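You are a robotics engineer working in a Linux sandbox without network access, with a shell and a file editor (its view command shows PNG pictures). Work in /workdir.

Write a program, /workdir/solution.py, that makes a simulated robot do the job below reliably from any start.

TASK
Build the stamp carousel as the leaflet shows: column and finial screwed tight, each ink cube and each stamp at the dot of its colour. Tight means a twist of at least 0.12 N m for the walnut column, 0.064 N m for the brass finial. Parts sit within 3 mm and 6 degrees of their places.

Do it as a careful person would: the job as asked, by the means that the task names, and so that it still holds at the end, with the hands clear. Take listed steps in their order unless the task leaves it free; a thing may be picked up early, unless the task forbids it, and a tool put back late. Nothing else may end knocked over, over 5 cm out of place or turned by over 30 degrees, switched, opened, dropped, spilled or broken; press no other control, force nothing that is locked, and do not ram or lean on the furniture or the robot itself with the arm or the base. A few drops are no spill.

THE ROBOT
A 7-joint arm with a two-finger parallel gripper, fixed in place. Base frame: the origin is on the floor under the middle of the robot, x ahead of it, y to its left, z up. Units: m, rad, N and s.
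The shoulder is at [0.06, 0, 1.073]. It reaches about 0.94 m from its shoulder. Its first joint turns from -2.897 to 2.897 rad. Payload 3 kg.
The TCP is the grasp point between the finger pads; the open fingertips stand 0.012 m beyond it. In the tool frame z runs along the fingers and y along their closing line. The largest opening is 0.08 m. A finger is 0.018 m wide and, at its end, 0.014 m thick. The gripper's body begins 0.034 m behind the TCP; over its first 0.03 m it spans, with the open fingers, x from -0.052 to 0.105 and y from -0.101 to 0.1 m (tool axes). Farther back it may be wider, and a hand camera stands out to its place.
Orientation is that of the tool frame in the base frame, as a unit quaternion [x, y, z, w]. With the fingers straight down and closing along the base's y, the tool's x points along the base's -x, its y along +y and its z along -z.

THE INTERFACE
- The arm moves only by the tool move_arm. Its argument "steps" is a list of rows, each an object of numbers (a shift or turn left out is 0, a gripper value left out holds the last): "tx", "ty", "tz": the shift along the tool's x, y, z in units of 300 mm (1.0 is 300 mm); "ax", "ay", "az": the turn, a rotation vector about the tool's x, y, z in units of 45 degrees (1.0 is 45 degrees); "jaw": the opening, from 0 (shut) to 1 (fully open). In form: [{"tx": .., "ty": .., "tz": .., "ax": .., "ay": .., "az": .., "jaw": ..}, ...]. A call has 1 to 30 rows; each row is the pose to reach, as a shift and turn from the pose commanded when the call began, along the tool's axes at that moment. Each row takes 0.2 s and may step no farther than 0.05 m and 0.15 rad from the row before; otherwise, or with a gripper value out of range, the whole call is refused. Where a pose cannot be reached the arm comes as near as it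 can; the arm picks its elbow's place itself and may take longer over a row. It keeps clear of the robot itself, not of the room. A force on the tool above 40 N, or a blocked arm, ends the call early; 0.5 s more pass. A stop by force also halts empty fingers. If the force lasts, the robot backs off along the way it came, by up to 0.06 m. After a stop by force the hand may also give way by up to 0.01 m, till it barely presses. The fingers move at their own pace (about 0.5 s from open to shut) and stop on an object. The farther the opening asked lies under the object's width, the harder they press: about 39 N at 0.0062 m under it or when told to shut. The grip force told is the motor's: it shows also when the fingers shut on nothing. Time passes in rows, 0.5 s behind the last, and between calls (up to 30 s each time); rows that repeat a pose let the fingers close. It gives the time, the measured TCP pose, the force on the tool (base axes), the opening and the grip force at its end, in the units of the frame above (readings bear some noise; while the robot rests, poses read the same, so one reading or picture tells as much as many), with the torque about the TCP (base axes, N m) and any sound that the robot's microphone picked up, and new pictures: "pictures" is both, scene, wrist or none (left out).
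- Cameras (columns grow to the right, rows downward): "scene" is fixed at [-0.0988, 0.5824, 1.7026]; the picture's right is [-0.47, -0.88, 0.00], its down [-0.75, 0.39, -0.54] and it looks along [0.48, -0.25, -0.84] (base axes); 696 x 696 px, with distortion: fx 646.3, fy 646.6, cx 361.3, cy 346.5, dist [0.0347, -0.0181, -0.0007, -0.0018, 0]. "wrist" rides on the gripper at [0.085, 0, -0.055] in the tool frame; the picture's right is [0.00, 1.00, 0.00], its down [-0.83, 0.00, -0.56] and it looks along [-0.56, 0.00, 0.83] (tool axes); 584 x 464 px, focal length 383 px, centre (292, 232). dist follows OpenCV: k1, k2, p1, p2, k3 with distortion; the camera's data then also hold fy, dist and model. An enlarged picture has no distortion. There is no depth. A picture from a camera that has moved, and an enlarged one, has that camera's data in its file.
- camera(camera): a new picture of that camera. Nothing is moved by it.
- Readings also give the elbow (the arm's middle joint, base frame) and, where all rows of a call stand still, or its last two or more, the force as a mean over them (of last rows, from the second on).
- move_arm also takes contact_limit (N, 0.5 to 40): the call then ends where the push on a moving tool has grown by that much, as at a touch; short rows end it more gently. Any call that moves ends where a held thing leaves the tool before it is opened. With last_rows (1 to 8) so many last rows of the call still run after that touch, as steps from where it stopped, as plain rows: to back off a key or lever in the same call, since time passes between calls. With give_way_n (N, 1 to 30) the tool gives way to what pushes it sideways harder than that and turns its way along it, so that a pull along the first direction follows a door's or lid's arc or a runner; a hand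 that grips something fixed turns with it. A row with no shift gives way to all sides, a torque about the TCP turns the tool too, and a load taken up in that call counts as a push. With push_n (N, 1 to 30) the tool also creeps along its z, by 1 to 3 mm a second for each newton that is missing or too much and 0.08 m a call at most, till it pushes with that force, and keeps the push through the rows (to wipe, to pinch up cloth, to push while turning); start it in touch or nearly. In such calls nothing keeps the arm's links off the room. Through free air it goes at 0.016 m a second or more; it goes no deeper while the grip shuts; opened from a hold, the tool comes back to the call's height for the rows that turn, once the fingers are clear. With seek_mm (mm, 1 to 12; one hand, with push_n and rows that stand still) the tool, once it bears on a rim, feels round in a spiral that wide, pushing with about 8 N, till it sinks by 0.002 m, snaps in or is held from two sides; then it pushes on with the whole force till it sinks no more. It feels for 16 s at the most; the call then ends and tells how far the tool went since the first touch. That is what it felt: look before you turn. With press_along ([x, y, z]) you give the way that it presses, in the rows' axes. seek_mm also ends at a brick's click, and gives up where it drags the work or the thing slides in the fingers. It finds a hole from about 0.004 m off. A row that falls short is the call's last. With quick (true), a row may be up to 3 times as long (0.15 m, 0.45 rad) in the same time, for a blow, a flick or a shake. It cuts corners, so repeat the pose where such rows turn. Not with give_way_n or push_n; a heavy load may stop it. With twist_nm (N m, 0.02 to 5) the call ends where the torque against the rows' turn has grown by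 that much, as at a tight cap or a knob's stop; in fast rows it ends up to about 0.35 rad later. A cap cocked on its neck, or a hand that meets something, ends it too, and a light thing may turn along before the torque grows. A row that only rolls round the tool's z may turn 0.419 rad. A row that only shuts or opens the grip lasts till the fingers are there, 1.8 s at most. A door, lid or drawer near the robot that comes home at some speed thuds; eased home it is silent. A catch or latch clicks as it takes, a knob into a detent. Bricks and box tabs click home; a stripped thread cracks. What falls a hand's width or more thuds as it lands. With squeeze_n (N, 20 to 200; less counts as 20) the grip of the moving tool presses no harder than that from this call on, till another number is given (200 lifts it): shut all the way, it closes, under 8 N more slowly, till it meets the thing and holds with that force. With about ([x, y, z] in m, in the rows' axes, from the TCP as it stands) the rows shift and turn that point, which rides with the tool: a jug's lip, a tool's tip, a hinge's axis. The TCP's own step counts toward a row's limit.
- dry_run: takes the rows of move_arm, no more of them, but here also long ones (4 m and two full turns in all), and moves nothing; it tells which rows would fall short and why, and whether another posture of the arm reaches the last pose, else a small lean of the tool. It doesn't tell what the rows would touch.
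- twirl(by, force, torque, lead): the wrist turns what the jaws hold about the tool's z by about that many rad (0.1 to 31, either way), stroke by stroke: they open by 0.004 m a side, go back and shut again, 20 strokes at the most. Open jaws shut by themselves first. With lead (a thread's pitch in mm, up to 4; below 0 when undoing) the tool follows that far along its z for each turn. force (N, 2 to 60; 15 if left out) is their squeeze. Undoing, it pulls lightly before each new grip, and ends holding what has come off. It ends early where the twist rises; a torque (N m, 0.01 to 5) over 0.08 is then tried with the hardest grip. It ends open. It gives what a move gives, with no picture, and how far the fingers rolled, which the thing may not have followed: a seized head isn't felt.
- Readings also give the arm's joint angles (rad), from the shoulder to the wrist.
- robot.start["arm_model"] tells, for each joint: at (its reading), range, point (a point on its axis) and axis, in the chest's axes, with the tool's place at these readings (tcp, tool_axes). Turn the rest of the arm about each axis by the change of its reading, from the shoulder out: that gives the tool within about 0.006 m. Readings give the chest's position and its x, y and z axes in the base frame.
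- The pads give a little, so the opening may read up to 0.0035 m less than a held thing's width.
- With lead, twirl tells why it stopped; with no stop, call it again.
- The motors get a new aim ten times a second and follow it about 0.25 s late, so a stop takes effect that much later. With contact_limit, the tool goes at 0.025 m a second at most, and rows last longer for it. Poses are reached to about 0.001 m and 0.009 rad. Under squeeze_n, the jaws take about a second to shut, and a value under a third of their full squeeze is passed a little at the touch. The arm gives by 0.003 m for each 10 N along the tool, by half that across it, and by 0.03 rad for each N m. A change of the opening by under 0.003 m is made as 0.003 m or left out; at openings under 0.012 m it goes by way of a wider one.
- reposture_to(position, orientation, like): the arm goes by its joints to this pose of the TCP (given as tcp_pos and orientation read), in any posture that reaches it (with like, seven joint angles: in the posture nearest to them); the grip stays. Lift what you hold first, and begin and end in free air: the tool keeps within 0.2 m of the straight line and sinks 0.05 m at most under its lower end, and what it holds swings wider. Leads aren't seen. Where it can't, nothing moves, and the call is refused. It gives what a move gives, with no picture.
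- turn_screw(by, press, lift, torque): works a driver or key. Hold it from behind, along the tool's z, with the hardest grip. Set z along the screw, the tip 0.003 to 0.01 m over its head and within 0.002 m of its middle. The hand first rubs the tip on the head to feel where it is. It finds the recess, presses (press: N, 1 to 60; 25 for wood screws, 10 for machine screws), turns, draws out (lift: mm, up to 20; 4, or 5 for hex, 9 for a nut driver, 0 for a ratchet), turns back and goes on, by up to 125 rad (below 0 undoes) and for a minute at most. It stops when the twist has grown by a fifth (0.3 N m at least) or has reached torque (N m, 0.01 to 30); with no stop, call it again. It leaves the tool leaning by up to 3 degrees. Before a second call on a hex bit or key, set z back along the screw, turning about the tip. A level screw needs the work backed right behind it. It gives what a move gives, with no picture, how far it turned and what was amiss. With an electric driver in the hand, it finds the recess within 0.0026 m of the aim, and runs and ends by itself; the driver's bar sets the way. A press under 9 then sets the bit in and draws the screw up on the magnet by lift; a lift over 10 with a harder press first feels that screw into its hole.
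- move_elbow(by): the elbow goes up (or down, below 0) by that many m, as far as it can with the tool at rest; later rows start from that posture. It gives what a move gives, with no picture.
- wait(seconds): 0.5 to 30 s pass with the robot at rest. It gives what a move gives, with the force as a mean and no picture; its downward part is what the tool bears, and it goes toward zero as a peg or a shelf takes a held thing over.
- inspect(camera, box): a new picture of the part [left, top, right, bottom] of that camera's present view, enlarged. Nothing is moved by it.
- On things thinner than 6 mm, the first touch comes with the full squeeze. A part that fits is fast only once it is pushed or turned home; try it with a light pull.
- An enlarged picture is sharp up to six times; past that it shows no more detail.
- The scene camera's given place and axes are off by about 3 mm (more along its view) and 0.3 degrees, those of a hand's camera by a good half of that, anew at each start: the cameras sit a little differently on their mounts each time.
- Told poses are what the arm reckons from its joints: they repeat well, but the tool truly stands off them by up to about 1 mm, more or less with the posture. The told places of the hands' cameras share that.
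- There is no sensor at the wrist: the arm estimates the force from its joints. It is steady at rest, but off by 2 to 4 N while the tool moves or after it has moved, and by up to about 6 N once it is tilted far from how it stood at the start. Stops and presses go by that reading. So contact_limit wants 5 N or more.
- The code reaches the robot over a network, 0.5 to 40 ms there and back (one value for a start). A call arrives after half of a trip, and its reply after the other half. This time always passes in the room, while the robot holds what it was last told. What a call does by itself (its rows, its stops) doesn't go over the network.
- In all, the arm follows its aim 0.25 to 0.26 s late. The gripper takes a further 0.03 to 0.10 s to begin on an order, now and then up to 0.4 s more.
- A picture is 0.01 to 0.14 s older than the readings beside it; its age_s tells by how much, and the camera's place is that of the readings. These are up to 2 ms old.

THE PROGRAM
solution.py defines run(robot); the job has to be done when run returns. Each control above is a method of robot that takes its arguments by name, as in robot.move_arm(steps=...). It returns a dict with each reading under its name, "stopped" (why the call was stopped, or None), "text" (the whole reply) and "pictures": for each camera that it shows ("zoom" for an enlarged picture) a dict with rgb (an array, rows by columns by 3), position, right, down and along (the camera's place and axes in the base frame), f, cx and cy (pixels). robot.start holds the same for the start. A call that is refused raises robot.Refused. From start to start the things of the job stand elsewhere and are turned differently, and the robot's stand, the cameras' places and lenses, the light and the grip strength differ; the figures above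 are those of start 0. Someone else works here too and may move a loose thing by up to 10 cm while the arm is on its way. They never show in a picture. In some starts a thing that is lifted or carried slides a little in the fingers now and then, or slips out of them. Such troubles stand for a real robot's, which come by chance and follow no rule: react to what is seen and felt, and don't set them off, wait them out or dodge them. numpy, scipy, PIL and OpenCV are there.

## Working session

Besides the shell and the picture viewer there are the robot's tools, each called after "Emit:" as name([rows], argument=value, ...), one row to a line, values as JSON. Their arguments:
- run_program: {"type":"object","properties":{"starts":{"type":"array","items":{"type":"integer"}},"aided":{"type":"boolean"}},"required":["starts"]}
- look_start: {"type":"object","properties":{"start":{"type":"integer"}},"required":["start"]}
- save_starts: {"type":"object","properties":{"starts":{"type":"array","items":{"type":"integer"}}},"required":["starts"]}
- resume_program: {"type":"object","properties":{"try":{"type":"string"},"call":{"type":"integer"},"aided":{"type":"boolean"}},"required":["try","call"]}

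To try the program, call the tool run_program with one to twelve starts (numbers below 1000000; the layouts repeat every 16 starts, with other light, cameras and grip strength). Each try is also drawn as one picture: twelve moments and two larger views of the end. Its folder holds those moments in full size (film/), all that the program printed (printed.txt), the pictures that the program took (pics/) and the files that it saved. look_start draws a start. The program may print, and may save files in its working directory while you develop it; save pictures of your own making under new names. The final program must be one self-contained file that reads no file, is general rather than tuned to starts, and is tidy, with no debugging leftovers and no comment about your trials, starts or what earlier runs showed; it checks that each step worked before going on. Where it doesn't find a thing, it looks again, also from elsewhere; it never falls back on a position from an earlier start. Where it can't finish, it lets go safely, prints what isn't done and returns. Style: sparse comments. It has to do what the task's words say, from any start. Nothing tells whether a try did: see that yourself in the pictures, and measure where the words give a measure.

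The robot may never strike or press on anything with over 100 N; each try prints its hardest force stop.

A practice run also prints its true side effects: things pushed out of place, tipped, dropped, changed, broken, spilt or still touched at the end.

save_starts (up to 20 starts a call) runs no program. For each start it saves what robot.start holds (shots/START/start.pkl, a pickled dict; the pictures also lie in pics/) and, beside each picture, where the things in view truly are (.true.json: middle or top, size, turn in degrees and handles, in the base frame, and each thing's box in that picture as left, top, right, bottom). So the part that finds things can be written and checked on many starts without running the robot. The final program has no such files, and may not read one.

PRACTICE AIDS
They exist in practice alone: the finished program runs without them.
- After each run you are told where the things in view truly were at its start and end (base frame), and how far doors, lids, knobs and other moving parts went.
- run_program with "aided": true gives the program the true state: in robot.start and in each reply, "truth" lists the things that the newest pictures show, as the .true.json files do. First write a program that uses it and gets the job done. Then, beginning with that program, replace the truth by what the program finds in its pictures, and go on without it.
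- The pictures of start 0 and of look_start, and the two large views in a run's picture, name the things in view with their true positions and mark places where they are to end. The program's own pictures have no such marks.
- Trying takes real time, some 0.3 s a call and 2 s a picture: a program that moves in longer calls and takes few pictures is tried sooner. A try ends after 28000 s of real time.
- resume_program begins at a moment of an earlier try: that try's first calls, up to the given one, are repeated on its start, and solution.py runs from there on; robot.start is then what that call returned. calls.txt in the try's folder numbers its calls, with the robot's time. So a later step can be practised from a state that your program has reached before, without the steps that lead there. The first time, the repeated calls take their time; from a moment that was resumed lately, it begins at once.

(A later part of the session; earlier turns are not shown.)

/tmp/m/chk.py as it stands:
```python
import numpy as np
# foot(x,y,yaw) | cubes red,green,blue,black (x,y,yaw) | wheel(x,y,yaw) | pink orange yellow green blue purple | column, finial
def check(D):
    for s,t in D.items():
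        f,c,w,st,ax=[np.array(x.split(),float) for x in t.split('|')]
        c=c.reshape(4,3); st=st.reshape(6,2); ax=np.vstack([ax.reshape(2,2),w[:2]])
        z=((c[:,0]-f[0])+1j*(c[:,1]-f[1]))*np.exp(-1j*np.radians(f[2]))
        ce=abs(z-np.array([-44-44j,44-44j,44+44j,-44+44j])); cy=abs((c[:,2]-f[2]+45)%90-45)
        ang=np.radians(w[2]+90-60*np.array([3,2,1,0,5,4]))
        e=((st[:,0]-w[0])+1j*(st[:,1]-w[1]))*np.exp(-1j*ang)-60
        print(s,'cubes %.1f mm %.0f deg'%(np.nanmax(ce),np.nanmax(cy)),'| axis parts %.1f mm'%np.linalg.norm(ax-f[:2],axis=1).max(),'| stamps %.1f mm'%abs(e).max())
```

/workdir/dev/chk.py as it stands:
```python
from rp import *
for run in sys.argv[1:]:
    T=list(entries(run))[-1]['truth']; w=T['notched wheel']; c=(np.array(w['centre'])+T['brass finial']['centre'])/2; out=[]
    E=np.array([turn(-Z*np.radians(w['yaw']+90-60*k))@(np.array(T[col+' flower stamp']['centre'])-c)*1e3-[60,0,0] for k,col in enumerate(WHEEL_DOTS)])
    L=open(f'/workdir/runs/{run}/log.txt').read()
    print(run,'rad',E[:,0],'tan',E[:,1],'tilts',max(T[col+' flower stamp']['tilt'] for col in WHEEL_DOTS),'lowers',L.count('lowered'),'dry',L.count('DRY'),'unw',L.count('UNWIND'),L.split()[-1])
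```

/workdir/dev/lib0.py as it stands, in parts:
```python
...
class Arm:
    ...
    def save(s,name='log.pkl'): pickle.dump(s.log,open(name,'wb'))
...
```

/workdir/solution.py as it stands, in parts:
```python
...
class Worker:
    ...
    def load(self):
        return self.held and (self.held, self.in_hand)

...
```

View /workdir/runs/055_start100000/film.png

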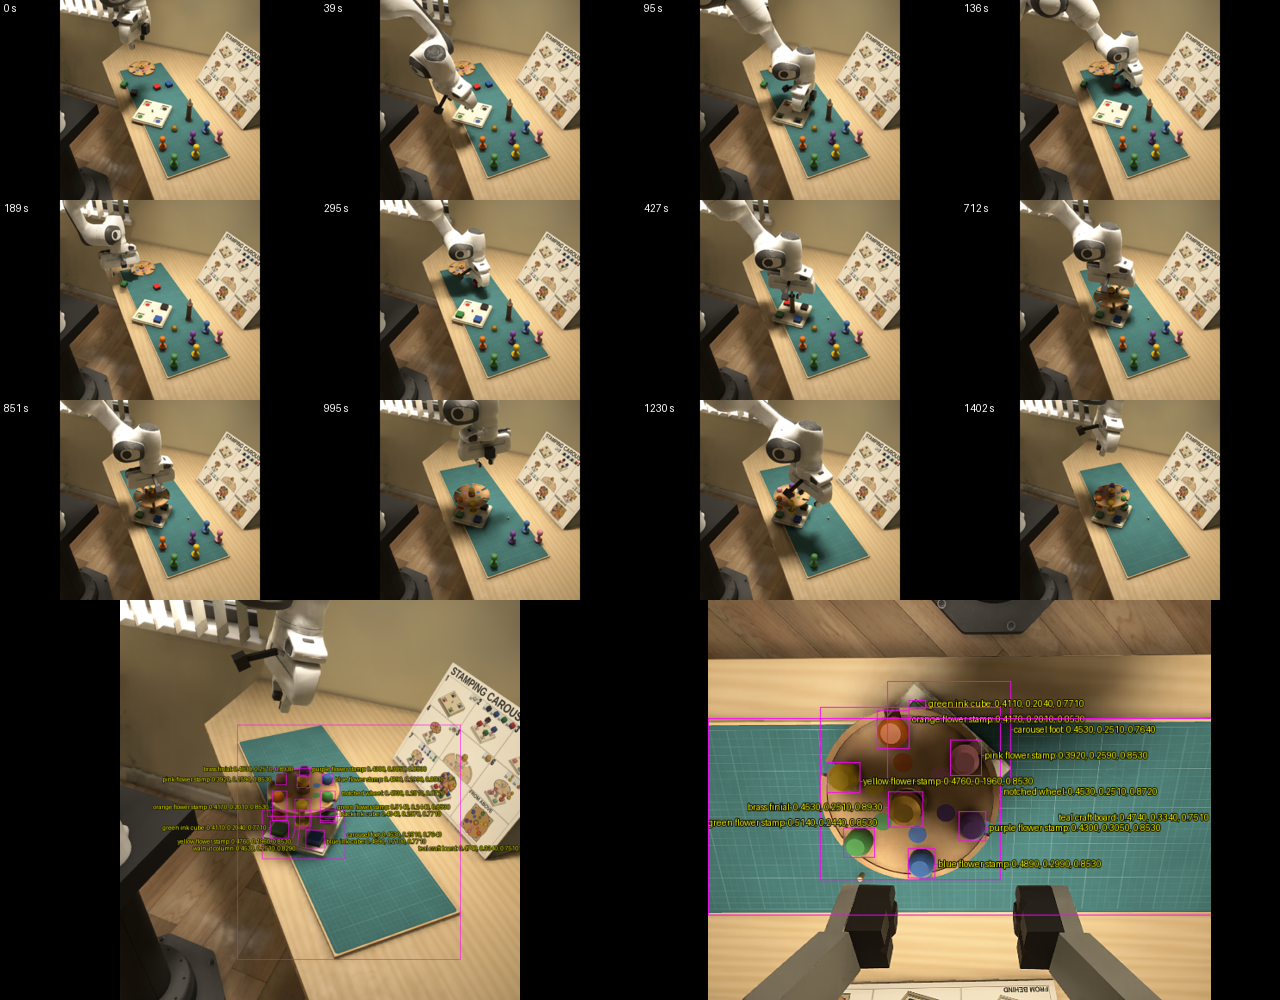

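```bash
cd /tmp/m && cat > c.py <<'E'
from chk import check
check({
100000:"453 251 -87|nan nan nan 411 204 -86 499 210 4 494 297 -177|453 251 -97|392 259 417 201 476 196 514 244 489 299 430 305|453 251 453 251",
101009:"481 343 -44|419 342 -44 482 281 -134 544 343 -134 480 405 -135|481 343 -61|429 313 480 282 533 313 535 373 481 403 429 374|481 343 481 343",
102018:"276 546 0|232 502 0 320 502 -90 319 591 -90 232 590 0|276 546 -6|268 486 324 511 331 570 283 606 227 582 220 523|276 546 276 546",
103027:"134 617 0|91 572 0 179 573 180 178 661 -90 91 660 0|134 617 -14|119 560 178 576 192 634 148 676 91 659 77 600|134 617 134 617",
104036:"241 511 0|197 467 0 285 467 90 285 554 -90 197 555 -180|241 511 -39|202 465 262 455 300 501 279 557 221 566 183 522|241 511 241 511",
105045:"311 581 0|267 537 0 355 536 180 355 625 91 267 626 -180|311 581 -5|306 521 360 547 366 606 316 640 262 615 256 555|311 581 311 581",
106054:"276 617 0|232 572 0 320 573 180 320 661 90 232 661 0|276 617 -4|272 556 325 584 330 644 280 676 227 651 222 592|276 617 276 617",
107063:"134 617 0|90 573 -90 178 572 90 178 660 -90 91 660 180|135 617 -38|97 570 157 561 193 609 171 664 113 673 76 627|134 617 134 617"})
E
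python3 c.py; cat /workdir/runs/055_start100000/printed.txt; ls /workdir/runs/055_start100000/film
```

```text
100000 cubes 0.8 mm 1 deg | axis parts 0.0 mm | stamps 2.1 mm
101009 cubes 1.3 mm 1 deg | axis parts 0.0 mm | stamps 1.8 mm
102018 cubes 1.4 mm 0 deg | axis parts 0.0 mm | stamps 1.8 mm
103027 cubes 1.4 mm 0 deg | axis parts 0.0 mm | stamps 1.3 mm
104036 cubes 1.0 mm 0 deg | axis parts 0.0 mm | stamps 2.0 mm
105045 cubes 1.0 mm 1 deg | axis parts 0.0 mm | stamps 0.9 mm
106054 cubes 1.0 mm 0 deg | axis parts 0.0 mm | stamps 1.3 mm
107063 cubes 1.4 mm 0 deg | axis parts 1.0 mm | stamps 1.7 mm
The carousel is built.
00_0s.png
01_39s.png
02_95s.png
03_136s.png
04_189s.png
05_295s.png
06_427s.png
07_712s.png
08_851s.png
09_995s.png
10_1230s.png
11_1402s.png
```

Emit:
run_program(starts=[108072,109081,110090,111099,112108,113117,114126,115135])

```text
start 108072: the program ran to its end; ended at 1415 s after 847 calls; force stops 0; side effects: none; picture: runs/056_start108072/film.png
truly, at the start (base frame, m): carousel foot middle [0.24, 0.581, 0.764], turned 0.0 degrees; red ink cube middle [0.105, 0.586, 0.759], turned 8.0 degrees; green ink cube middle [0.039, 0.42, 0.755], turned 59.0 degrees; blue ink cube middle [0.105, 0.656, 0.759], turned 8.0 degrees; black ink cube middle [0.105, 0.511, 0.759], turned -6.0 degrees; notched wheel middle [-0.112, 0.606, 0.759], turned 60.0 degrees; pink flower stamp middle [0.55, 0.646, 0.781], turned 0.0 degrees; orange flower stamp middle [0.455, 0.491, 0.781], turned 0.0 degrees; yellow flower stamp middle [0.518, 0.59, 0.781], turned -107.0 degrees; green flower stamp middle [0.527, 0.45, 0.781], turned -33.0 degrees; blue flower stamp middle [0.487, 0.678, 0.781], turned -30.0 degrees; purple flower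 stamp middle [0.448, 0.595, 0.781], turned -143.0 degrees; walnut column middle [0.375, 0.641, 0.811], turned 0.0 degrees; brass finial middle [0.397, 0.537, 0.759], turned -62.0 degrees; teal craft board middle [0.24, 0.571, 0.751], turned 0.0 degrees
truly, at the end (base frame, m): carousel foot middle [0.241, 0.581, 0.764], turned 0.0 degrees; red ink cube middle [0.196, 0.537, 0.771], turned 0.0 degrees; green ink cube middle [0.284, 0.537, 0.771], turned 1.0 degrees; blue ink cube middle [0.285, 0.625, 0.771], turned -90.0 degrees; black ink cube middle [0.197, 0.626, 0.771], turned 0.0 degrees; notched wheel middle [0.241, 0.581, 0.872], turned -8.0 degrees; pink flower stamp middle [0.232, 0.522, 0.853], turned 0.0 degrees; orange flower stamp middle [0.287, 0.545, 0.853], turned 53.0 degrees; yellow flower stamp middle [0.297, 0.603, 0.853], turned 6.0 degrees; green flower stamp middle [0.249, 0.64, 0.853], turned 139.0 degrees; blue flower stamp middle [0.194, 0.618, 0.853], turned 78.0 degrees; purple flower stamp middle [0.184, 0.559, 0.853], turned 134.0 degrees; walnut column middle [0.241, 0.581, 0.829], turned 51.0 degrees; brass finial middle [0.241, 0.581, 0.893], turned -83.0 degrees; teal craft board middle [0.24, 0.571, 0.751], turned 0.0 degrees
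Mishap: the pink stamp slipped out of the fingers
Mishap: the blue stamp slipped out of the fingers
The carousel is built.

start 109081: the program ran to its end; ended at 1291 s after 775 calls; force stops 0; side effects: none; picture: runs/056_start109081/film.png
truly, at the start (base frame, m): carousel foot middle [0.17, 0.511, 0.764], turned 0.0 degrees; red ink cube middle [0.035, 0.516, 0.759], turned 8.0 degrees; green ink cube middle [-0.011, 0.389, 0.759], turned 113.0 degrees; blue ink cube middle [0.022, 0.63, 0.759], turned 54.0 degrees; black ink cube middle [0.011, 0.458, 0.759], turned 166.0 degrees; notched wheel middle [-0.162, 0.473, 0.759], turned 56.0 degrees; pink flower stamp middle [0.48, 0.576, 0.781], turned 0.0 degrees; orange flower stamp middle [0.368, 0.384, 0.781], turned 38.0 degrees; yellow flower stamp middle [0.503, 0.484, 0.781], turned -174.0 degrees; green flower stamp middle [0.437, 0.375, 0.781], turned 126.0 degrees; blue flower stamp middle [0.385, 0.581, 0.781], turned 0.0 degrees; purple flower stamp middle [0.39, 0.501, 0.781], turned 0.0 degrees; walnut column middle [0.305, 0.571, 0.811], turned 0.0 degrees; brass finial middle [0.305, 0.451, 0.759], turned 0.0 degrees; teal craft board middle [0.17, 0.501, 0.751], turned 0.0 degrees
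truly, at the end (base frame, m): carousel foot middle [0.17, 0.51, 0.764], turned 0.0 degrees; red ink cube middle [0.126, 0.466, 0.771], turned -89.0 degrees; green ink cube middle [0.214, 0.467, 0.771], turned 90.0 degrees; blue ink cube middle [0.213, 0.554, 0.771], turned -90.0 degrees; black ink cube middle [0.126, 0.554, 0.771], turned 179.0 degrees; notched wheel middle [0.17, 0.511, 0.872], turned -3.0 degrees; pink flower stamp middle [0.165, 0.451, 0.853], turned -5.0 degrees; orange flower stamp middle [0.22, 0.478, 0.853], turned 95.0 degrees; yellow flower stamp middle [0.223, 0.538, 0.853], turned -56.0 degrees; green flower stamp middle [0.172, 0.57, 0.853], turned -57.0 degrees; blue flower stamp middle [0.12, 0.543, 0.853], turned -118.0 degrees; purple flower stamp middle [0.116, 0.484, 0.853], turned -82.0 degrees; walnut column middle [0.17, 0.51, 0.829], turned 56.0 degrees; brass finial middle [0.17, 0.51, 0.893], turned -2.0 degrees; teal craft board middle [0.17, 0.501, 0.751], turned 0.0 degrees
The carousel is built.

start 110090: the program ran to its end; ended at 1377 s after 818 calls; force stops 0; side effects: none; picture: runs/056_start110090/film.png
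truly, at the start (base frame, m): carousel foot middle [0.276, 0.546, 0.764], turned 0.0 degrees; red ink cube middle [0.141, 0.551, 0.759], turned 8.0 degrees; green ink cube middle [0.155, 0.383, 0.755], turned 120.0 degrees; blue ink cube middle [0.141, 0.621, 0.759], turned 8.0 degrees; black ink cube middle [0.127, 0.462, 0.759], turned 30.0 degrees; notched wheel middle [-0.073, 0.542, 0.759], turned -56.0 degrees; pink flower stamp middle [0.553, 0.67, 0.781], turned -167.0 degrees; orange flower stamp middle [0.52, 0.403, 0.781], turned -80.0 degrees; yellow flower stamp middle [0.569, 0.552, 0.781], turned 45.0 degrees; green flower stamp middle [0.639, 0.443, 0.781], turned 154.0 degrees; blue flower stamp middle [0.482, 0.648, 0.781], turned 98.0 degrees; purple flower stamp middle [0.496, 0.536, 0.781], turned 0.0 degrees; walnut column middle [0.411, 0.606, 0.811], turned 0.0 degrees; brass finial middle [0.404, 0.448, 0.759], turned -168.0 degrees
truly, at the end (base frame, m): carousel foot middle [0.276, 0.546, 0.764], turned 0.0 degrees; red ink cube middle [0.232, 0.502, 0.771], turned 0.0 degrees; green ink cube middle [0.32, 0.502, 0.771], turned 89.0 degrees; blue ink cube middle [0.32, 0.59, 0.771], turned -90.0 degrees; black ink cube middle [0.232, 0.59, 0.771], turned 0.0 degrees; notched wheel middle [0.276, 0.546, 0.872], turned -6.0 degrees; pink flower stamp middle [0.269, 0.487, 0.853], turned 172.0 degrees; orange flower stamp middle [0.325, 0.512, 0.853], turned -26.0 degrees; yellow flower stamp middle [0.331, 0.571, 0.853], turned 159.0 degrees; green flower stamp middle [0.282, 0.606, 0.853], turned -38.0 degrees; blue flower stamp middle [0.228, 0.581, 0.853], turned -24.0 degrees; purple flower stamp middle [0.221, 0.522, 0.853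], turned -65.0 degrees; walnut column middle [0.276, 0.546, 0.829], turned 47.0 degrees; brass finial middle [0.276, 0.546, 0.893], turned -119.0 degrees; teal craft board middle [0.276, 0.536, 0.751], turned 0.0 degrees
The carousel is built.

start 111099: the program ran to its end; ended at 1474 s after 887 calls; force stops 0; side effects: none; picture: runs/056_start111099/film.png
truly, at the start (base frame, m): carousel foot middle [0.311, 0.581, 0.764], turned 0.0 degrees; red ink cube middle [0.16, 0.53, 0.759], turned -180.0 degrees; green ink cube middle [0.077, 0.496, 0.759], turned 150.0 degrees; blue ink cube middle [0.176, 0.656, 0.759], turned 8.0 degrees; black ink cube middle [0.192, 0.472, 0.759], turned -55.0 degrees; notched wheel middle [-0.021, 0.614, 0.759], turned 174.0 degrees; pink flower stamp middle [0.624, 0.656, 0.781], turned 54.0 degrees; orange flower stamp middle [0.526, 0.491, 0.781], turned 0.0 degrees; yellow flower stamp middle [0.595, 0.559, 0.781], turned 107.0 degrees; green flower stamp middle [0.576, 0.462, 0.781], turned 44.0 degrees; blue flower stamp middle [0.537, 0.664, 0.781], turned 87.0 degrees; purple flower stamp middle [0.509, 0.563, 0.781], turned -176.0 degrees; walnut column middle [0.446, 0.641, 0.811], turned 0.0 degrees; brass finial middle [0.414, 0.488, 0.759], turned -87.0 degrees
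truly, at the end (base frame, m): carousel foot middle [0.311, 0.582, 0.764], turned 0.0 degrees; red ink cube middle [0.268, 0.537, 0.771], turned 180.0 degrees; green ink cube middle [0.356, 0.538, 0.771], turned 90.0 degrees; blue ink cube middle [0.355, 0.626, 0.771], turned -90.0 degrees; black ink cube middle [0.267, 0.625, 0.771], turned -90.0 degrees; notched wheel middle [0.311, 0.582, 0.872], turned 11.0 degrees; pink flower stamp middle [0.322, 0.524, 0.853], turned 106.0 degrees; orange flower stamp middle [0.368, 0.561, 0.853], turned 64.0 degrees; yellow flower stamp middle [0.356, 0.622, 0.853], turned -119.0 degrees; green flower stamp middle [0.301, 0.641, 0.853], turned -146.0 degrees; blue flower stamp middle [0.256, 0.602, 0.853], turned -37.0 degrees; purple flower stamp middle [0.267, 0.543, 0.853], turned 134.0 degrees; walnut column middle [0.311, 0.582, 0.829], turned 45.0 degrees; brass finial middle [0.311, 0.582, 0.893], turned -84.0 degrees; teal craft board middle [0.311, 0.571, 0.751], turned 0.0 degrees
The carousel is built.

start 112108: the program ran to its end; ended at 1442 s after 878 calls; force stops 0; side effects: none; picture: runs/056_start112108/film.png
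truly, at the start (base frame, m): carousel foot middle [0.24, 0.581, 0.764], turned 0.0 degrees; red ink cube middle [0.105, 0.586, 0.759], turned 8.0 degrees; green ink cube middle [0.112, 0.427, 0.757], turned -35.0 degrees; blue ink cube middle [0.105, 0.656, 0.759], turned 8.0 degrees; black ink cube middle [0.088, 0.518, 0.759], turned -73.0 degrees; notched wheel middle [-0.109, 0.601, 0.759], turned -37.0 degrees; pink flower stamp middle [0.523, 0.69, 0.781], turned -105.0 degrees; orange flower stamp middle [0.455, 0.491, 0.781], turned 0.0 degrees; yellow flower stamp middle [0.527, 0.59, 0.781], turned -143.0 degrees; green flower stamp middle [0.543, 0.52, 0.781], turned -75.0 degrees; blue flower stamp middle [0.455, 0.651, 0.781], turned 0.0 degrees; purple flower stamp middle [0.46, 0.571, 0.781], turned 0.0 degrees; walnut column middle [0.375, 0.641, 0.811], turned 0.0 degrees; brass finial middle [0.381, 0.504, 0.759], turned -72.0 degrees; teal craft board middle [0.24, 0.571, 0.751], turned 0.0 degrees
truly, at the end (base frame, m): carousel foot middle [0.24, 0.58, 0.764], turned 0.0 degrees; red ink cube middle [0.196, 0.537, 0.771], turned 0.0 degrees; green ink cube middle [0.285, 0.536, 0.771], turned 0.0 degrees; blue ink cube middle [0.285, 0.624, 0.771], turned -91.0 degrees; black ink cube middle [0.197, 0.625, 0.771], turned -90.0 degrees; notched wheel middle [0.24, 0.58, 0.872], turned -12.0 degrees; pink flower stamp middle [0.228, 0.522, 0.853], turned -102.0 degrees; orange flower stamp middle [0.286, 0.541, 0.853], turned 51.0 degrees; yellow flower stamp middle [0.297, 0.6, 0.853], turned -34.0 degrees; green flower stamp middle [0.251, 0.639, 0.853], turned 137.0 degrees; blue flower stamp middle [0.197, 0.62, 0.853], turned -121.0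 degrees; purple flower stamp middle [0.182, 0.563, 0.853], turned -88.0 degrees; walnut column middle [0.24, 0.58, 0.829], turned 51.0 degrees; brass finial middle [0.24, 0.58, 0.893], turned 72.0 degrees; teal craft board middle [0.241, 0.571, 0.751], turned 0.0 degrees
Mishap: the black cube slipped out of the fingers
Mishap: the blue stamp slipped out of the fingers
Mishap: the green stamp slipped out of the fingers
The carousel is built.

start 113117: the program ran to its end; ended at 1344 s after 795 calls; force stops 0; side effects: none; picture: runs/056_start113117/film.png
truly, at the start (base frame, m): carousel foot middle [0.17, 0.581, 0.764], turned 0.0 degrees; red ink cube middle [0.035, 0.586, 0.759], turned 8.0 degrees; green ink cube middle [-0.08, 0.47, 0.759], turned -72.0 degrees; blue ink cube middle [0.035, 0.656, 0.759], turned 8.0 degrees; black ink cube middle [0.05, 0.47, 0.759], turned -22.0 degrees; notched wheel middle [-0.154, 0.581, 0.759], turned -133.0 degrees; pink flower stamp middle [0.48, 0.646, 0.781], turned 0.0 degrees; orange flower stamp middle [0.415, 0.449, 0.781], turned 26.0 degrees; yellow flower stamp middle [0.525, 0.508, 0.781], turned -44.0 degrees; green flower stamp middle [0.614, 0.454, 0.754], turned 99.0 degrees; blue flower stamp middle [0.385, 0.651, 0.781], turned 0.0 degrees; purple flower stamp middle [0.409, 0.595, 0.781], turned -161.0 degrees; walnut column middle [0.305, 0.641, 0.811], turned 0.0 degrees; brass finial middle [0.272, 0.449, 0.759], turned 14.0 degrees
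truly, at the end (base frame, m): carousel foot middle [0.17, 0.581, 0.764], turned 0.0 degrees; red ink cube middle [0.125, 0.537, 0.771], turned 0.0 degrees; green ink cube middle [0.213, 0.537, 0.771], turned -90.0 degrees; blue ink cube middle [0.213, 0.625, 0.771], turned -90.0 degrees; black ink cube middle [0.125, 0.625, 0.771], turned -90.0 degrees; notched wheel middle [0.17, 0.581, 0.872], turned -39.0 degrees; pink flower stamp middle [0.132, 0.535, 0.853], turned -55.0 degrees; orange flower stamp middle [0.19, 0.525, 0.853], turned 47.0 degrees; yellow flower stamp middle [0.23, 0.57, 0.853], turned 35.0 degrees; green flower stamp middle [0.207, 0.627, 0.853], turned -66.0 degrees; blue flower stamp middle [0.149, 0.636, 0.853], turned 165.0 degrees; purple flower stamp middle [0.111, 0.591, 0.853], turned 85.0 degrees; walnut column middle [0.17, 0.581, 0.829], turned 43.0 degrees; brass finial middle [0.17, 0.581, 0.893], turned 72.0 degrees; teal craft board middle [0.17, 0.571, 0.751], turned 0.0 degrees
The carousel is built.

start 114126: the program ran to its end; ended at 1494 s after 869 calls; force stops 0; side effects: none; picture: runs/056_start114126/film.png
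truly, at the start (base frame, m): carousel foot middle [0.134, 0.475, 0.764], turned 0.0 degrees; red ink cube middle [-0.001, 0.48, 0.759], turned 8.0 degrees; green ink cube middle [-0.056, 0.334, 0.759], turned 137.0 degrees; blue ink cube middle [-0.001, 0.55, 0.759], turned 8.0 degrees; black ink cube middle [0.023, 0.335, 0.759], turned 47.0 degrees; notched wheel middle [-0.178, 0.508, 0.759], turned -105.0 degrees; pink flower stamp middle [0.438, 0.586, 0.781], turned -159.0 degrees; orange flower stamp middle [0.349, 0.385, 0.781], turned 0.0 degrees; yellow flower stamp middle [0.449, 0.46, 0.781], turned 0.0 degrees; green flower stamp middle [0.423, 0.378, 0.781], turned 144.0 degrees; blue flower stamp middle [0.349, 0.545, 0.781], turned 0.0 degrees; purple flower stamp middle [0.354, 0.465, 0.781], turned 0.0 degrees; walnut column middle [0.269, 0.535, 0.811], turned 0.0 degrees; brass finial middle [0.251, 0.291, 0.75], turned -124.0 degrees; teal craft board middle [0.134, 0.465, 0.751], turned 0.0 degrees
truly, at the end (base frame, m): carousel foot middle [0.135, 0.475, 0.764], turned 0.0 degrees; red ink cube middle [0.09, 0.432, 0.771], turned 0.0 degrees; green ink cube middle [0.179, 0.432, 0.771], turned 90.0 degrees; blue ink cube middle [0.179, 0.519, 0.771], turned -90.0 degrees; black ink cube middle [0.09, 0.519, 0.771], turned -1.0 degrees; notched wheel middle [0.134, 0.475, 0.872], turned -8.0 degrees; pink flower stamp middle [0.125, 0.416, 0.853], turned 173.0 degrees; orange flower stamp middle [0.18, 0.437, 0.853], turned 49.0 degrees; yellow flower stamp middle [0.191, 0.496, 0.853], turned 111.0 degrees; green flower stamp middle [0.143, 0.535, 0.853], turned -43.0 degrees; blue flower stamp middle [0.087, 0.512, 0.853], turned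 -103.0 degrees; purple flower stamp middle [0.078, 0.453, 0.853], turned -86.0 degrees; walnut column middle [0.135, 0.475, 0.829], turned 60.0 degrees; brass finial middle [0.135, 0.475, 0.893], turned 180.0 degrees; teal craft board middle [0.134, 0.465, 0.751], turned 0.0 degrees
The carousel is built.

start 115135: the program ran to its end; ended at 1243 s after 710 calls; force stops 0; side effects: none; picture: runs/056_start115135/film.png
truly, at the start (base frame, m): carousel foot middle [0.546, -0.064, 0.764], turned -90.0 degrees; red ink cube middle [0.482, 0.102, 0.759], turned 142.0 degrees; green ink cube middle [0.441, 0.146, 0.759], turned -96.0 degrees; blue ink cube middle [0.621, 0.071, 0.759], turned -82.0 degrees; black ink cube middle [0.408, 0.08, 0.759], turned 102.0 degrees; notched wheel middle [0.568, 0.257, 0.759], turned 91.0 degrees; pink flower stamp middle [0.62, -0.402, 0.781], turned -26.0 degrees; orange flower stamp middle [0.456, -0.279, 0.781], turned -90.0 degrees; yellow flower stamp middle [0.505, -0.346, 0.781], turned 143.0 degrees; green flower stamp middle [0.451, -0.369, 0.781], turned -90.0 degrees; blue flower stamp middle [0.661, -0.296, 0.781], turned -166.0 degrees; purple flower stamp middle [0.536, -0.284, 0.781], turned -90.0 degrees; walnut column middle [0.606, -0.199, 0.811], turned -90.0 degrees; brass finial middle [0.503, -0.234, 0.759], turned 5.0 degrees; teal craft board middle [0.536, -0.064, 0.751], turned -90.0 degrees
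truly, at the end (base frame, m): carousel foot middle [0.546, -0.064, 0.764], turned -90.0 degrees; red ink cube middle [0.502, -0.019, 0.771], turned 90.0 degrees; green ink cube middle [0.502, -0.108, 0.771], turned -90.0 degrees; blue ink cube middle [0.59, -0.108, 0.771], turned -180.0 degrees; black ink cube middle [0.59, -0.02, 0.771], turned 90.0 degrees; notched wheel middle [0.546, -0.064, 0.872], turned -85.0 degrees; pink flower stamp middle [0.486, -0.068, 0.853], turned -36.0 degrees; orange flower stamp middle [0.521, -0.118, 0.853], turned -40.0 degrees; yellow flower stamp middle [0.581, -0.113, 0.853], turned -92.0 degrees; green flower stamp middle [0.606, -0.059, 0.853], turned 94.0 degrees; blue flower stamp middle [0.572, -0.009, 0.853], turned 83.0 degrees; purple flower stamp middle [0.513, -0.015, 0.853], turned -162.0 degrees; walnut column middle [0.546, -0.064, 0.829], turned -44.0 degrees; brass finial middle [0.546, -0.064, 0.893], turned 3.0 degrees; teal craft board middle [0.536, -0.064, 0.751], turned -90.0 degrees
The carousel is built.
```

```bash
cd /tmp/m && cat > d.py <<'E'
from chk import check
check({
108072:"241 581 0|196 537 0 284 537 1 285 625 -90 197 626 0|241 581 -8|232 522 287 545 297 603 249 640 194 618 184 559|241 581 241 581",
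109081:"170 510 0|126 466 -89 214 467 90 213 554 -90 126 554 179|170 511 -3|165 451 220 478 223 538 172 570 120 543 116 484|170 510 170 510",
110090:"276 546 0|232 502 0 320 502 89 320 590 -90 232 590 0|276 546 -6|269 487 325 512 331 571 282 606 228 581 221 522|276 546 276 546",
111099:"311 582 0|268 537 180 356 538 90 355 626 -90 267 625 -90|311 582 11|322 524 368 561 356 622 301 641 256 602 267 543|311 582 311 582",
112108:"240 580 0|196 537 0 285 536 0 285 624 -91 197 625 -90|240 580 -12|228 522 286 541 297 600 251 639 197 620 182 563|240 580 240 580",
113117:"170 581 0|125 537 0 213 537 -90 213 625 -90 125 625 -90|170 581 -39|132 535 190 525 230 570 207 627 149 636 111 591|170 581 170 581",
114126:"135 475 0|90 432 0 179 432 90 179 519 -90 90 519 -1|134 475 -8|125 416 180 437 191 496 143 535 87 512 78 453|135 475 135 475",
115135:"546 -64 -90|502 -19 90 502 -108 -90 590 -108 -180 590 -20 90|546 -64 -85|486 -68 521 -118 581 -113 606 -59 572 -9 513 -15|546 -64 546 -64"})
E
python3 d.py; cd /workdir; md5sum solution.py dev/final_v5.py; wc solution.py; grep -n "open(\|import \|truth\|#" solution.py | head -60
python3 - <<'E'
from PIL import Image
import glob
fs=sorted(glob.glob('/workdir/runs/056_*/film.png'))
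W=Image.new('RGB',(4*520,2*400))
for i,f in enumerate(fs):
    W.paste(Image.open(f).crop((700,600,1220,1000)),((i%4)*520,(i//4)*400))
W.save('/tmp/m/ends056.png')
E
```

```text
108072 cubes 1.0 mm 1 deg | axis parts 0.0 mm | stamps 1.6 mm
109081 cubes 1.0 mm 1 deg | axis parts 1.0 mm | stamps 1.9 mm
110090 cubes 0.0 mm 1 deg | axis parts 0.0 mm | stamps 1.3 mm
111099 cubes 1.4 mm 0 deg | axis parts 0.0 mm | stamps 1.8 mm
112108 cubes 1.4 mm 1 deg | axis parts 0.0 mm | stamps 1.8 mm
113117 cubes 1.0 mm 0 deg | axis parts 0.0 mm | stamps 1.8 mm
114126 cubes 1.4 mm 1 deg | axis parts 1.0 mm | stamps 2.0 mm
115135 cubes 1.0 mm 0 deg | axis parts 0.0 mm | stamps 1.4 mm
90d8b8851164e81fb86427001641554f  solution.py
90d8b8851164e81fb86427001641554f  dev/final_v5.py
 1895 10568 91193 solution.py
2:import contextlib
3:import functools
4:import itertools
6:import cv2
7:import numpy as np
8:from scipy.spatial import ConvexHull
9:from scipy.spatial.transform import Rotation
20:# ---------------------------------------------------------------- geometry
105:# ---------------------------------------------------------------- shapes of the kit (in mm)
231:# ---------------------------------------------------------------- shape of the hand (tool frame, mm)
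257:# ---------------------------------------------------------------- the arm
259:STANDING_ROWS = 3  # let the arm come to rest
260:HANDY_YAW = 3.9  # of the tool against the arm's bearing, with the wrist in the middle of its range
261:SIDEWAYS = 1.7  # with the arm turned farther back than this, the robot's own stand may be in the way
411:# ---------------------------------------------------------------- pictures
415:COLOURS = {  # ranges of hue, saturation and brightness (against the picture's median)
538:# ---------------------------------------------------------------- matching shapes to pictures
707:# ---------------------------------------------------------------- the parts and the bench
987:        if part is self.finial and best[0] < 0.62:  # nearly a ball, so it may lie quite another way
1015:# ---------------------------------------------------------------- planning
1017:GRIPS = {  # heights along a part's axis at which it may be gripped, with its width there; the first serves to fit it
1020:LENGTHS = {"finial": 21, "stamp": 64}  # of the parts that can also be gripped by their ends
1045:        self.barred = []  # tool poses to which the arm found no way
1254:# ---------------------------------------------------------------- looking, picking and carrying
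1260:CARRYING_SQUEEZE = 25  # a part that snags should slide in the fingers rather than be forced
1374:    # ------------------------------------------------------------ finding things
1468:    # ------------------------------------------------------------ handling things
1534:        miss = arm.pose.inverse() @ grasp.tool  # the closing fingers undo it across the pads
1625:# ---------------------------------------------------------------- the job
1627:THREADS = {  # pitch in mm, twist to tighten with, height of the TCP on the part while tightening
1630:NOTCH_STOPS = np.array([(-1.5, -1, -2.2), (0, 1, 2.2)]) * MM  # a notch lets its stamp stray only outward
```

View /tmp/m/ends056.png

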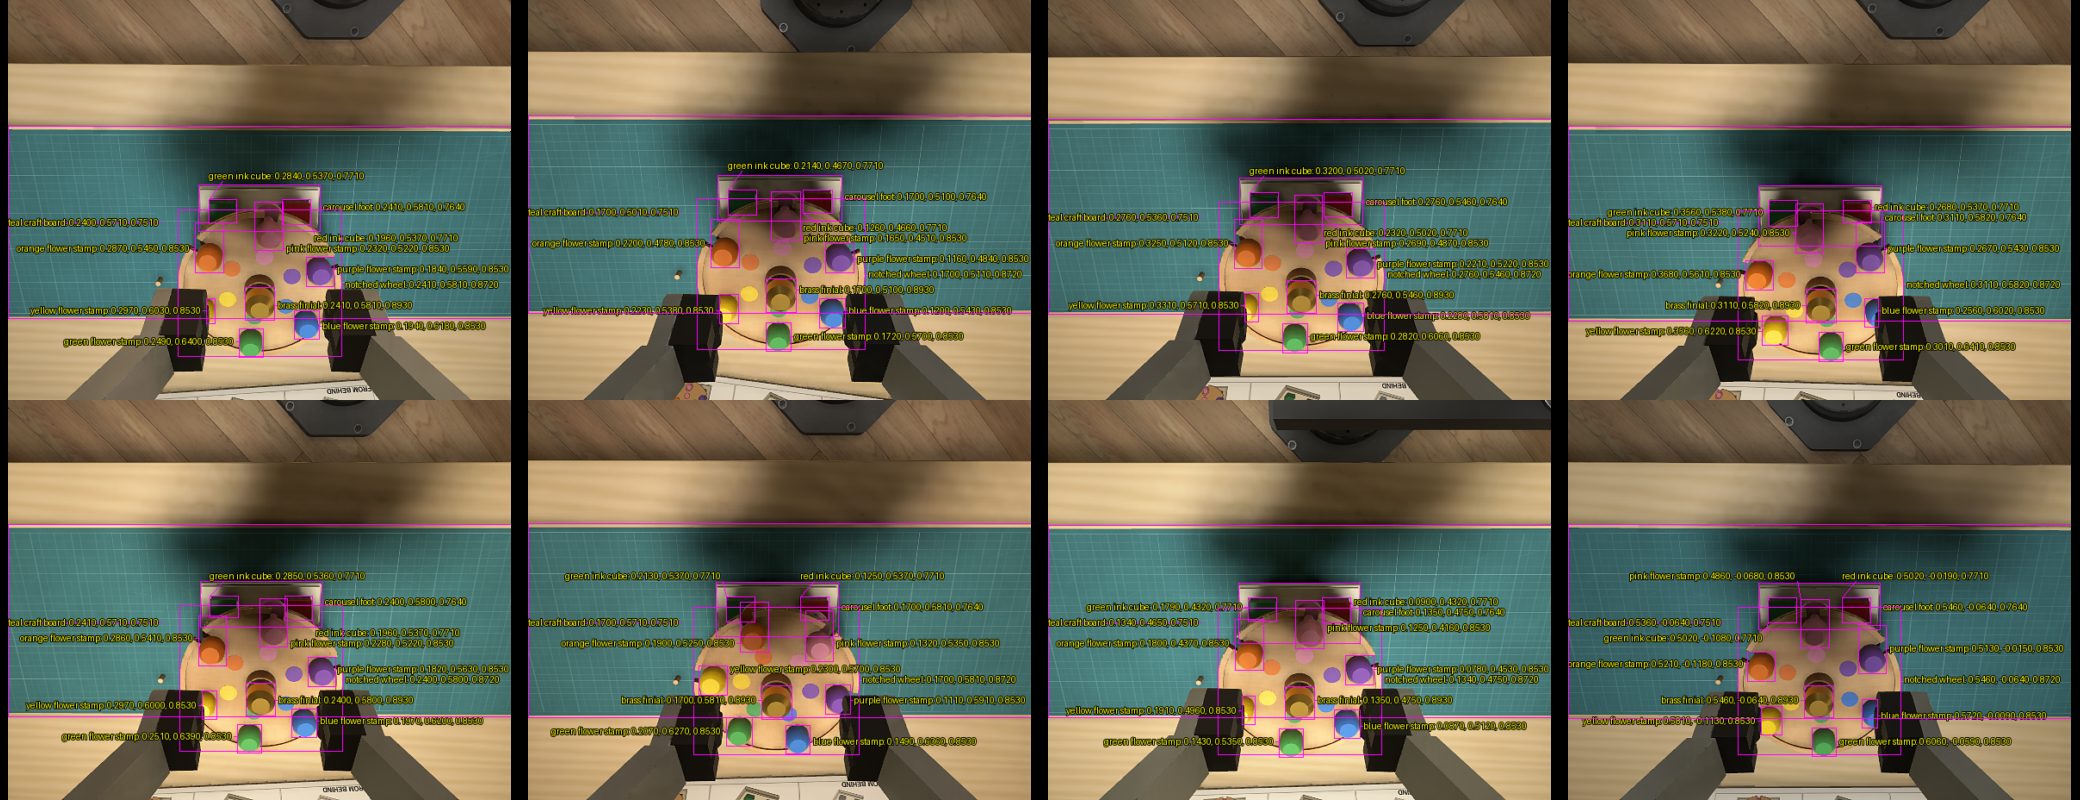

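View /workdir/runs/056_start112108/film.png

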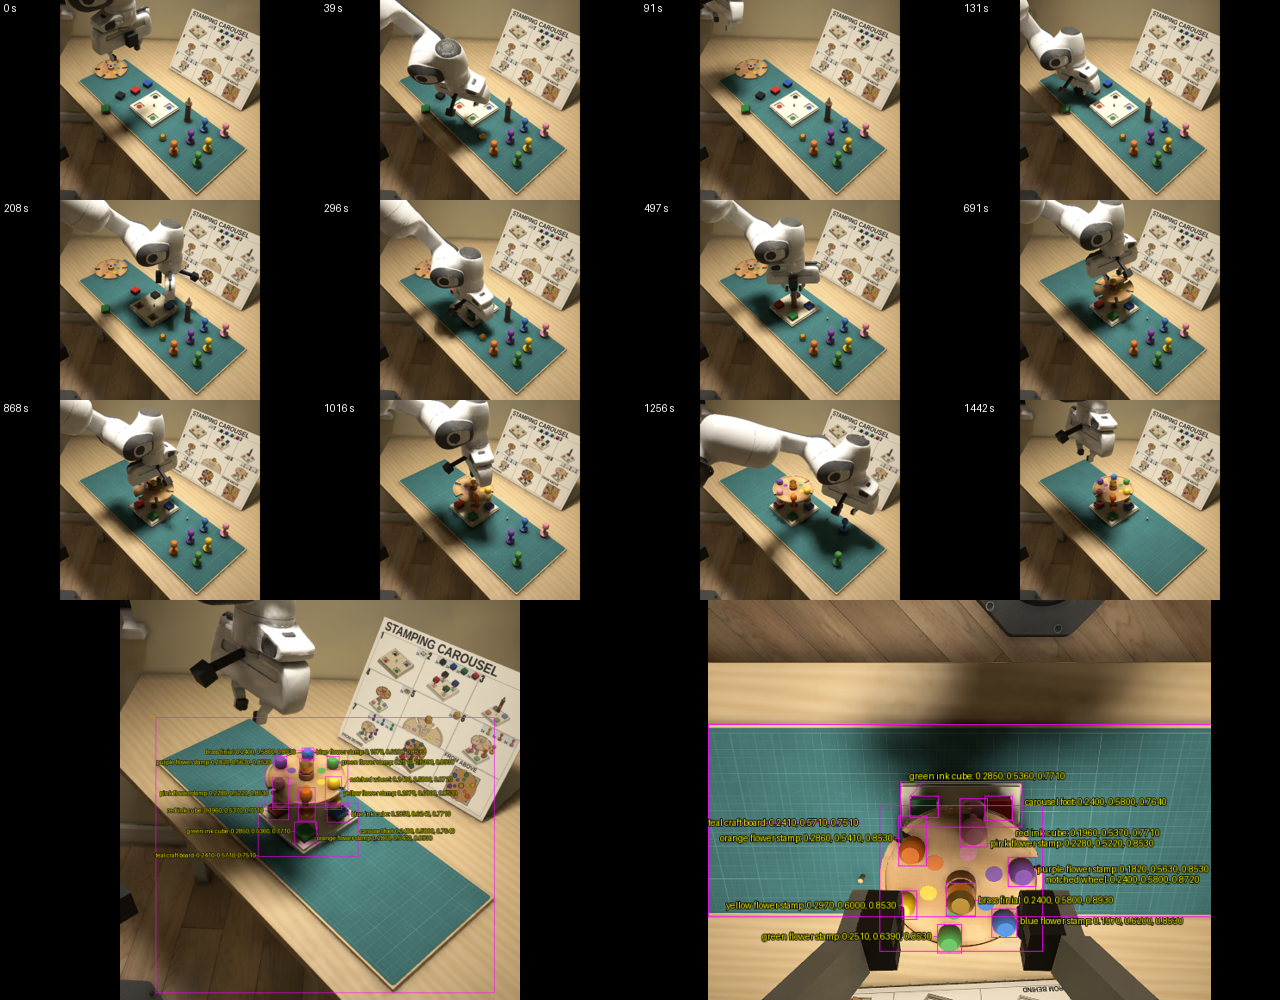

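```bash
cd /workdir/runs/055_start100000 && ls pics | wc -l && ls pics | tail -8 && f=$(ls pics/*wrist*.json | tail -1) && cat $f && echo && grep -n "twirl" calls.txt | cut -c1-200 | head -20; grep -n "wheel" /workdir/solution.py | sed -n 1,60p
```

```text
222
860_wrist.json
860_wrist.png
865_wrist.json
865_wrist.png
869_wrist.json
869_wrist.png
873_wrist.json
873_wrist.png
{"position": [0.3573, 0.2194, 1.1495], "right": [-0.7001, 0.714, -0.003], "down": [0.6813, 0.6694, 0.2962], "along": [0.2135, 0.2054, -0.9551], "f": 383.3, "cx": 292.0, "cy": 232.0, "age_s": 0.031}
290:290 426.6 s twirl
300:300 476.1 s twirl
310:310 504.5 s twirl
320:320 530.4 s twirl
414:414 711.9 s twirl
422:422 758.4 s twirl
432:432 807.9 s twirl
442:442 844.6 s twirl
449:449 864.3 s twirl
1:"""Builds the stamp carousel: ink cubes, column, wheel, finial and stamps, in the leaflet's order."""
201:def wheel_shape():
216:    "wheel": wheel_shape(),
757:        if self.kind == "wheel":
785:        self.foot, self.wheel = Part("foot", cubes=self.cubes), Part("wheel")
788:        self.parts = [self.foot, self.wheel, *self.stamps, self.column, self.finial, *self.cubes[::-1]]
801:        return self.wheel if self.wheel.placed else self.foot
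805:        foot, wheel = self.foot.pose, self.wheel.pose
810:            return wheel @ Pose(level(out) * STAMP_RADIUS + Z * (WHEEL_DISC - KNOB_UNDERSIDE), turn(Z * out))
811:        if part.kind == "wheel":
814:            return wheel @ Pose(Z * (FINIAL_SEAT - COLUMN_SHOULDER))
818:        """Whether it is the foot, and the wheel is over it."""
819:        return part is self.foot and self.wheel.pose and norm((self.wheel.pose.p - part.pose.p)[:2]) < 0.08
822:        """Whether it is the foot or the wheel, and known to stand level at its proper height."""
826:        """Whether it is a stamp whose neck is in a notch of the mounted wheel."""
827:        if part.kind != "stamp" or not self.wheel.placed:
829:        x, y, z = self.wheel.pose.local(part.pose.p)
936:        if self.wheel.placed and rest == UPRIGHT and part.kind in ("stamp", "finial"):
977:        spins = np.arange(-10, 11) * 0.04 if part is self.wheel else [0]
1005:        """A shift within the doubt is ignored. What is fitted goes along, but only the stamps turn with the wheel."""
1018:    "cube": ((14, 32), (9, 32)), "finial": ((8, 26), (14, 26)), "wheel": ((13, 30),),
1021:SETTLES_FROM = {"cube": 0.2, "finial": 0.2, "wheel": 0.03, "stamp": 0.06, "column": 0.05}
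1091:        close = (self.bench.foot, self.bench.wheel, *close)
1420:        for part in [bench.wheel, bench.foot, *bench.parts[2:]]:
1544:        """Draws the load out of the wheel, if it is in a notch."""
1549:            self.check(arm.creep(arm.pose + unit((part.pose.p - bench.wheel.pose.p) * [1, 1, 0]) * 0.045))
1566:        spins = np.arange(-5, 6) * 0.05 if part is self.bench.wheel else [0]
1655:        if bench.wheel.placed and not bench.remeasure(bench.wheel, views):
1656:            raise Trouble("the wheel is not where it was")
1676:        elif part.kind == "wheel":
1698:            if part is not bench.wheel:
1725:    def mount_wheel(self, wheel):
1727:        yaw = self.approach(wheel, Z * (rim + 20 * MM))
1728:        self.insert(wheel, yaw, 0, rim, force=10)
1785:        if not bench.remeasure(bench.wheel, [self.look()]):
1786:            raise Trouble("the wheel is not where it was")
1813:            {"cube": self.seat_cube, "wheel": self.mount_wheel, "stamp": self.hang_stamp}[part.kind](part)
1871:        """Stamps can creep along their notches while the half-loaded wheel rocks."""
1886:            if all(self.complete([part]) for part in (bench.column, bench.wheel, bench.finial)):
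```

```bash
cd /workdir/runs/055_start100000 && python3 - <<'E'
import json,glob,numpy as np,cv2
from PIL import Image
yaw=np.radians(-87); R=np.array([[np.cos(yaw),-np.sin(yaw)],[np.sin(yaw),np.cos(yaw)]])
c=np.array([.453,.251])+R@np.array([-.044,-.044])
tiles=[]
for f in sorted(glob.glob('pics/*_wrist.json')):
    d=json.load(open(f)); n=int(f[5:8])
    if n<200: continue
    def pr(p):
        v=p-np.array(d['position']); z=v@d['along']
        return np.array([d['cx']+d['f']*(v@d['right'])/z,d['cy']+d['f']*(v@d['down'])/z]),z
    u,z=pr(np.r_[c,.78])
    if not(z>0 and 45<u[0]<540 and 45<u[1]<420): continue
    im=np.array(Image.open(f[:-4]+'png').convert('RGB'))
    h=int(d['f']*.035/z)
    x0,y0=int(u[0])-h,int(u[1])-h
    if x0<0 or y0<0 or x0+2*h>584 or y0+2*h>464: continue
    t=im[y0:y0+2*h,x0:x0+2*h].astype(float)
    red=((t[...,0]>2.5*t[...,1])&(t[...,0]>30)).mean()
    if red<.15: continue
    s=300/(2*h); t=cv2.resize(np.uint8(255*(t/255)**.6),(300,300),interpolation=cv2.INTER_CUBIC)
    P=np.array([(pr(np.r_[c+R@np.array(k)*.016,.78])[0]-[x0,y0])*s for k in[(-1,-1),(1,-1),(1,1),(-1,1)]])
    cv2.polylines(t,[np.int32(P)],True,(0,255,255),1); cv2.putText(t,str(n),(5,20),0,.7,(255,255,0),2)
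    tiles.append((n,t))
print([n for n,_ in tiles])
pick=[tiles[i][1] for i in np.linspace(0,len(tiles)-1,8).astype(int)]
Image.fromarray(np.vstack([np.hstack(pick[:4]),np.hstack(pick[4:])])).save('/tmp/m/red100000.png')
E
sed -n 105,135p /workdir/solution.py
```

```text
[261, 272, 276, 286, 629, 648, 680, 702]
# ---------------------------------------------------------------- shapes of the kit (in mm)

def ring(r, z, centre=(0, 0), n=36):
    a = np.arange(n) * 2 * np.pi / n
    return np.c_[centre[0] + r * np.cos(a), centre[1] + r * np.sin(a), np.full(n, z)]


def square(half, z, centre=(0, 0)):
    return np.array([(centre[0] + half * x, centre[1] + half * y, z) for x, y in ((1, 1), (-1, 1), (-1, -1), (1, -1))])


def lathe(*profile):
    return np.vstack([ring(r, z) for r, z in profile])


def block(xs, ys, zs):
    return np.array(list(itertools.product(xs, ys, zs)), float)


def closed(points):
    return np.vstack([points, points[:1]])


def along_line(line, spacing):
    """Evenly spaced points of a polyline, with its direction there."""
    length = np.r_[0, np.cumsum(norm(np.diff(line, axis=0), axis=1))]
    n = max(2, int(round(length[-1] / spacing)))
    at = (np.arange(n) + 0.5) * length[-1] / n
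    i = np.clip(np.searchsorted(length, at) - 1, 0, len(line) - 2)
    direction = unit(line[i + 1] - line[i])
    return line[i] + direction * (at - length[i])[:, None], direction
```

View /tmp/m/red100000.png

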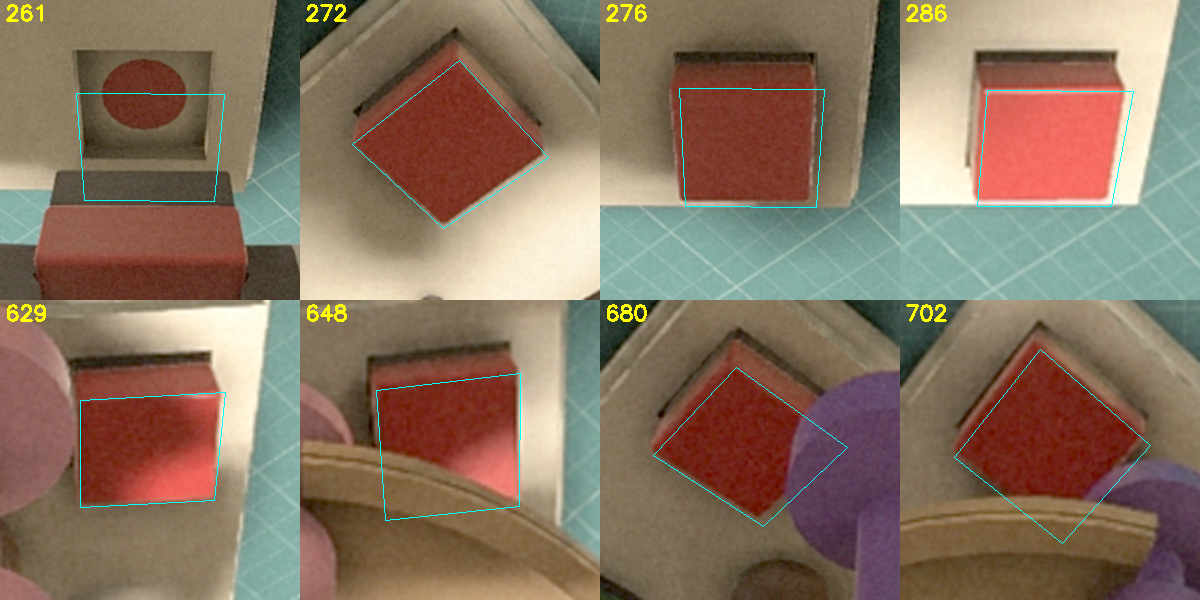

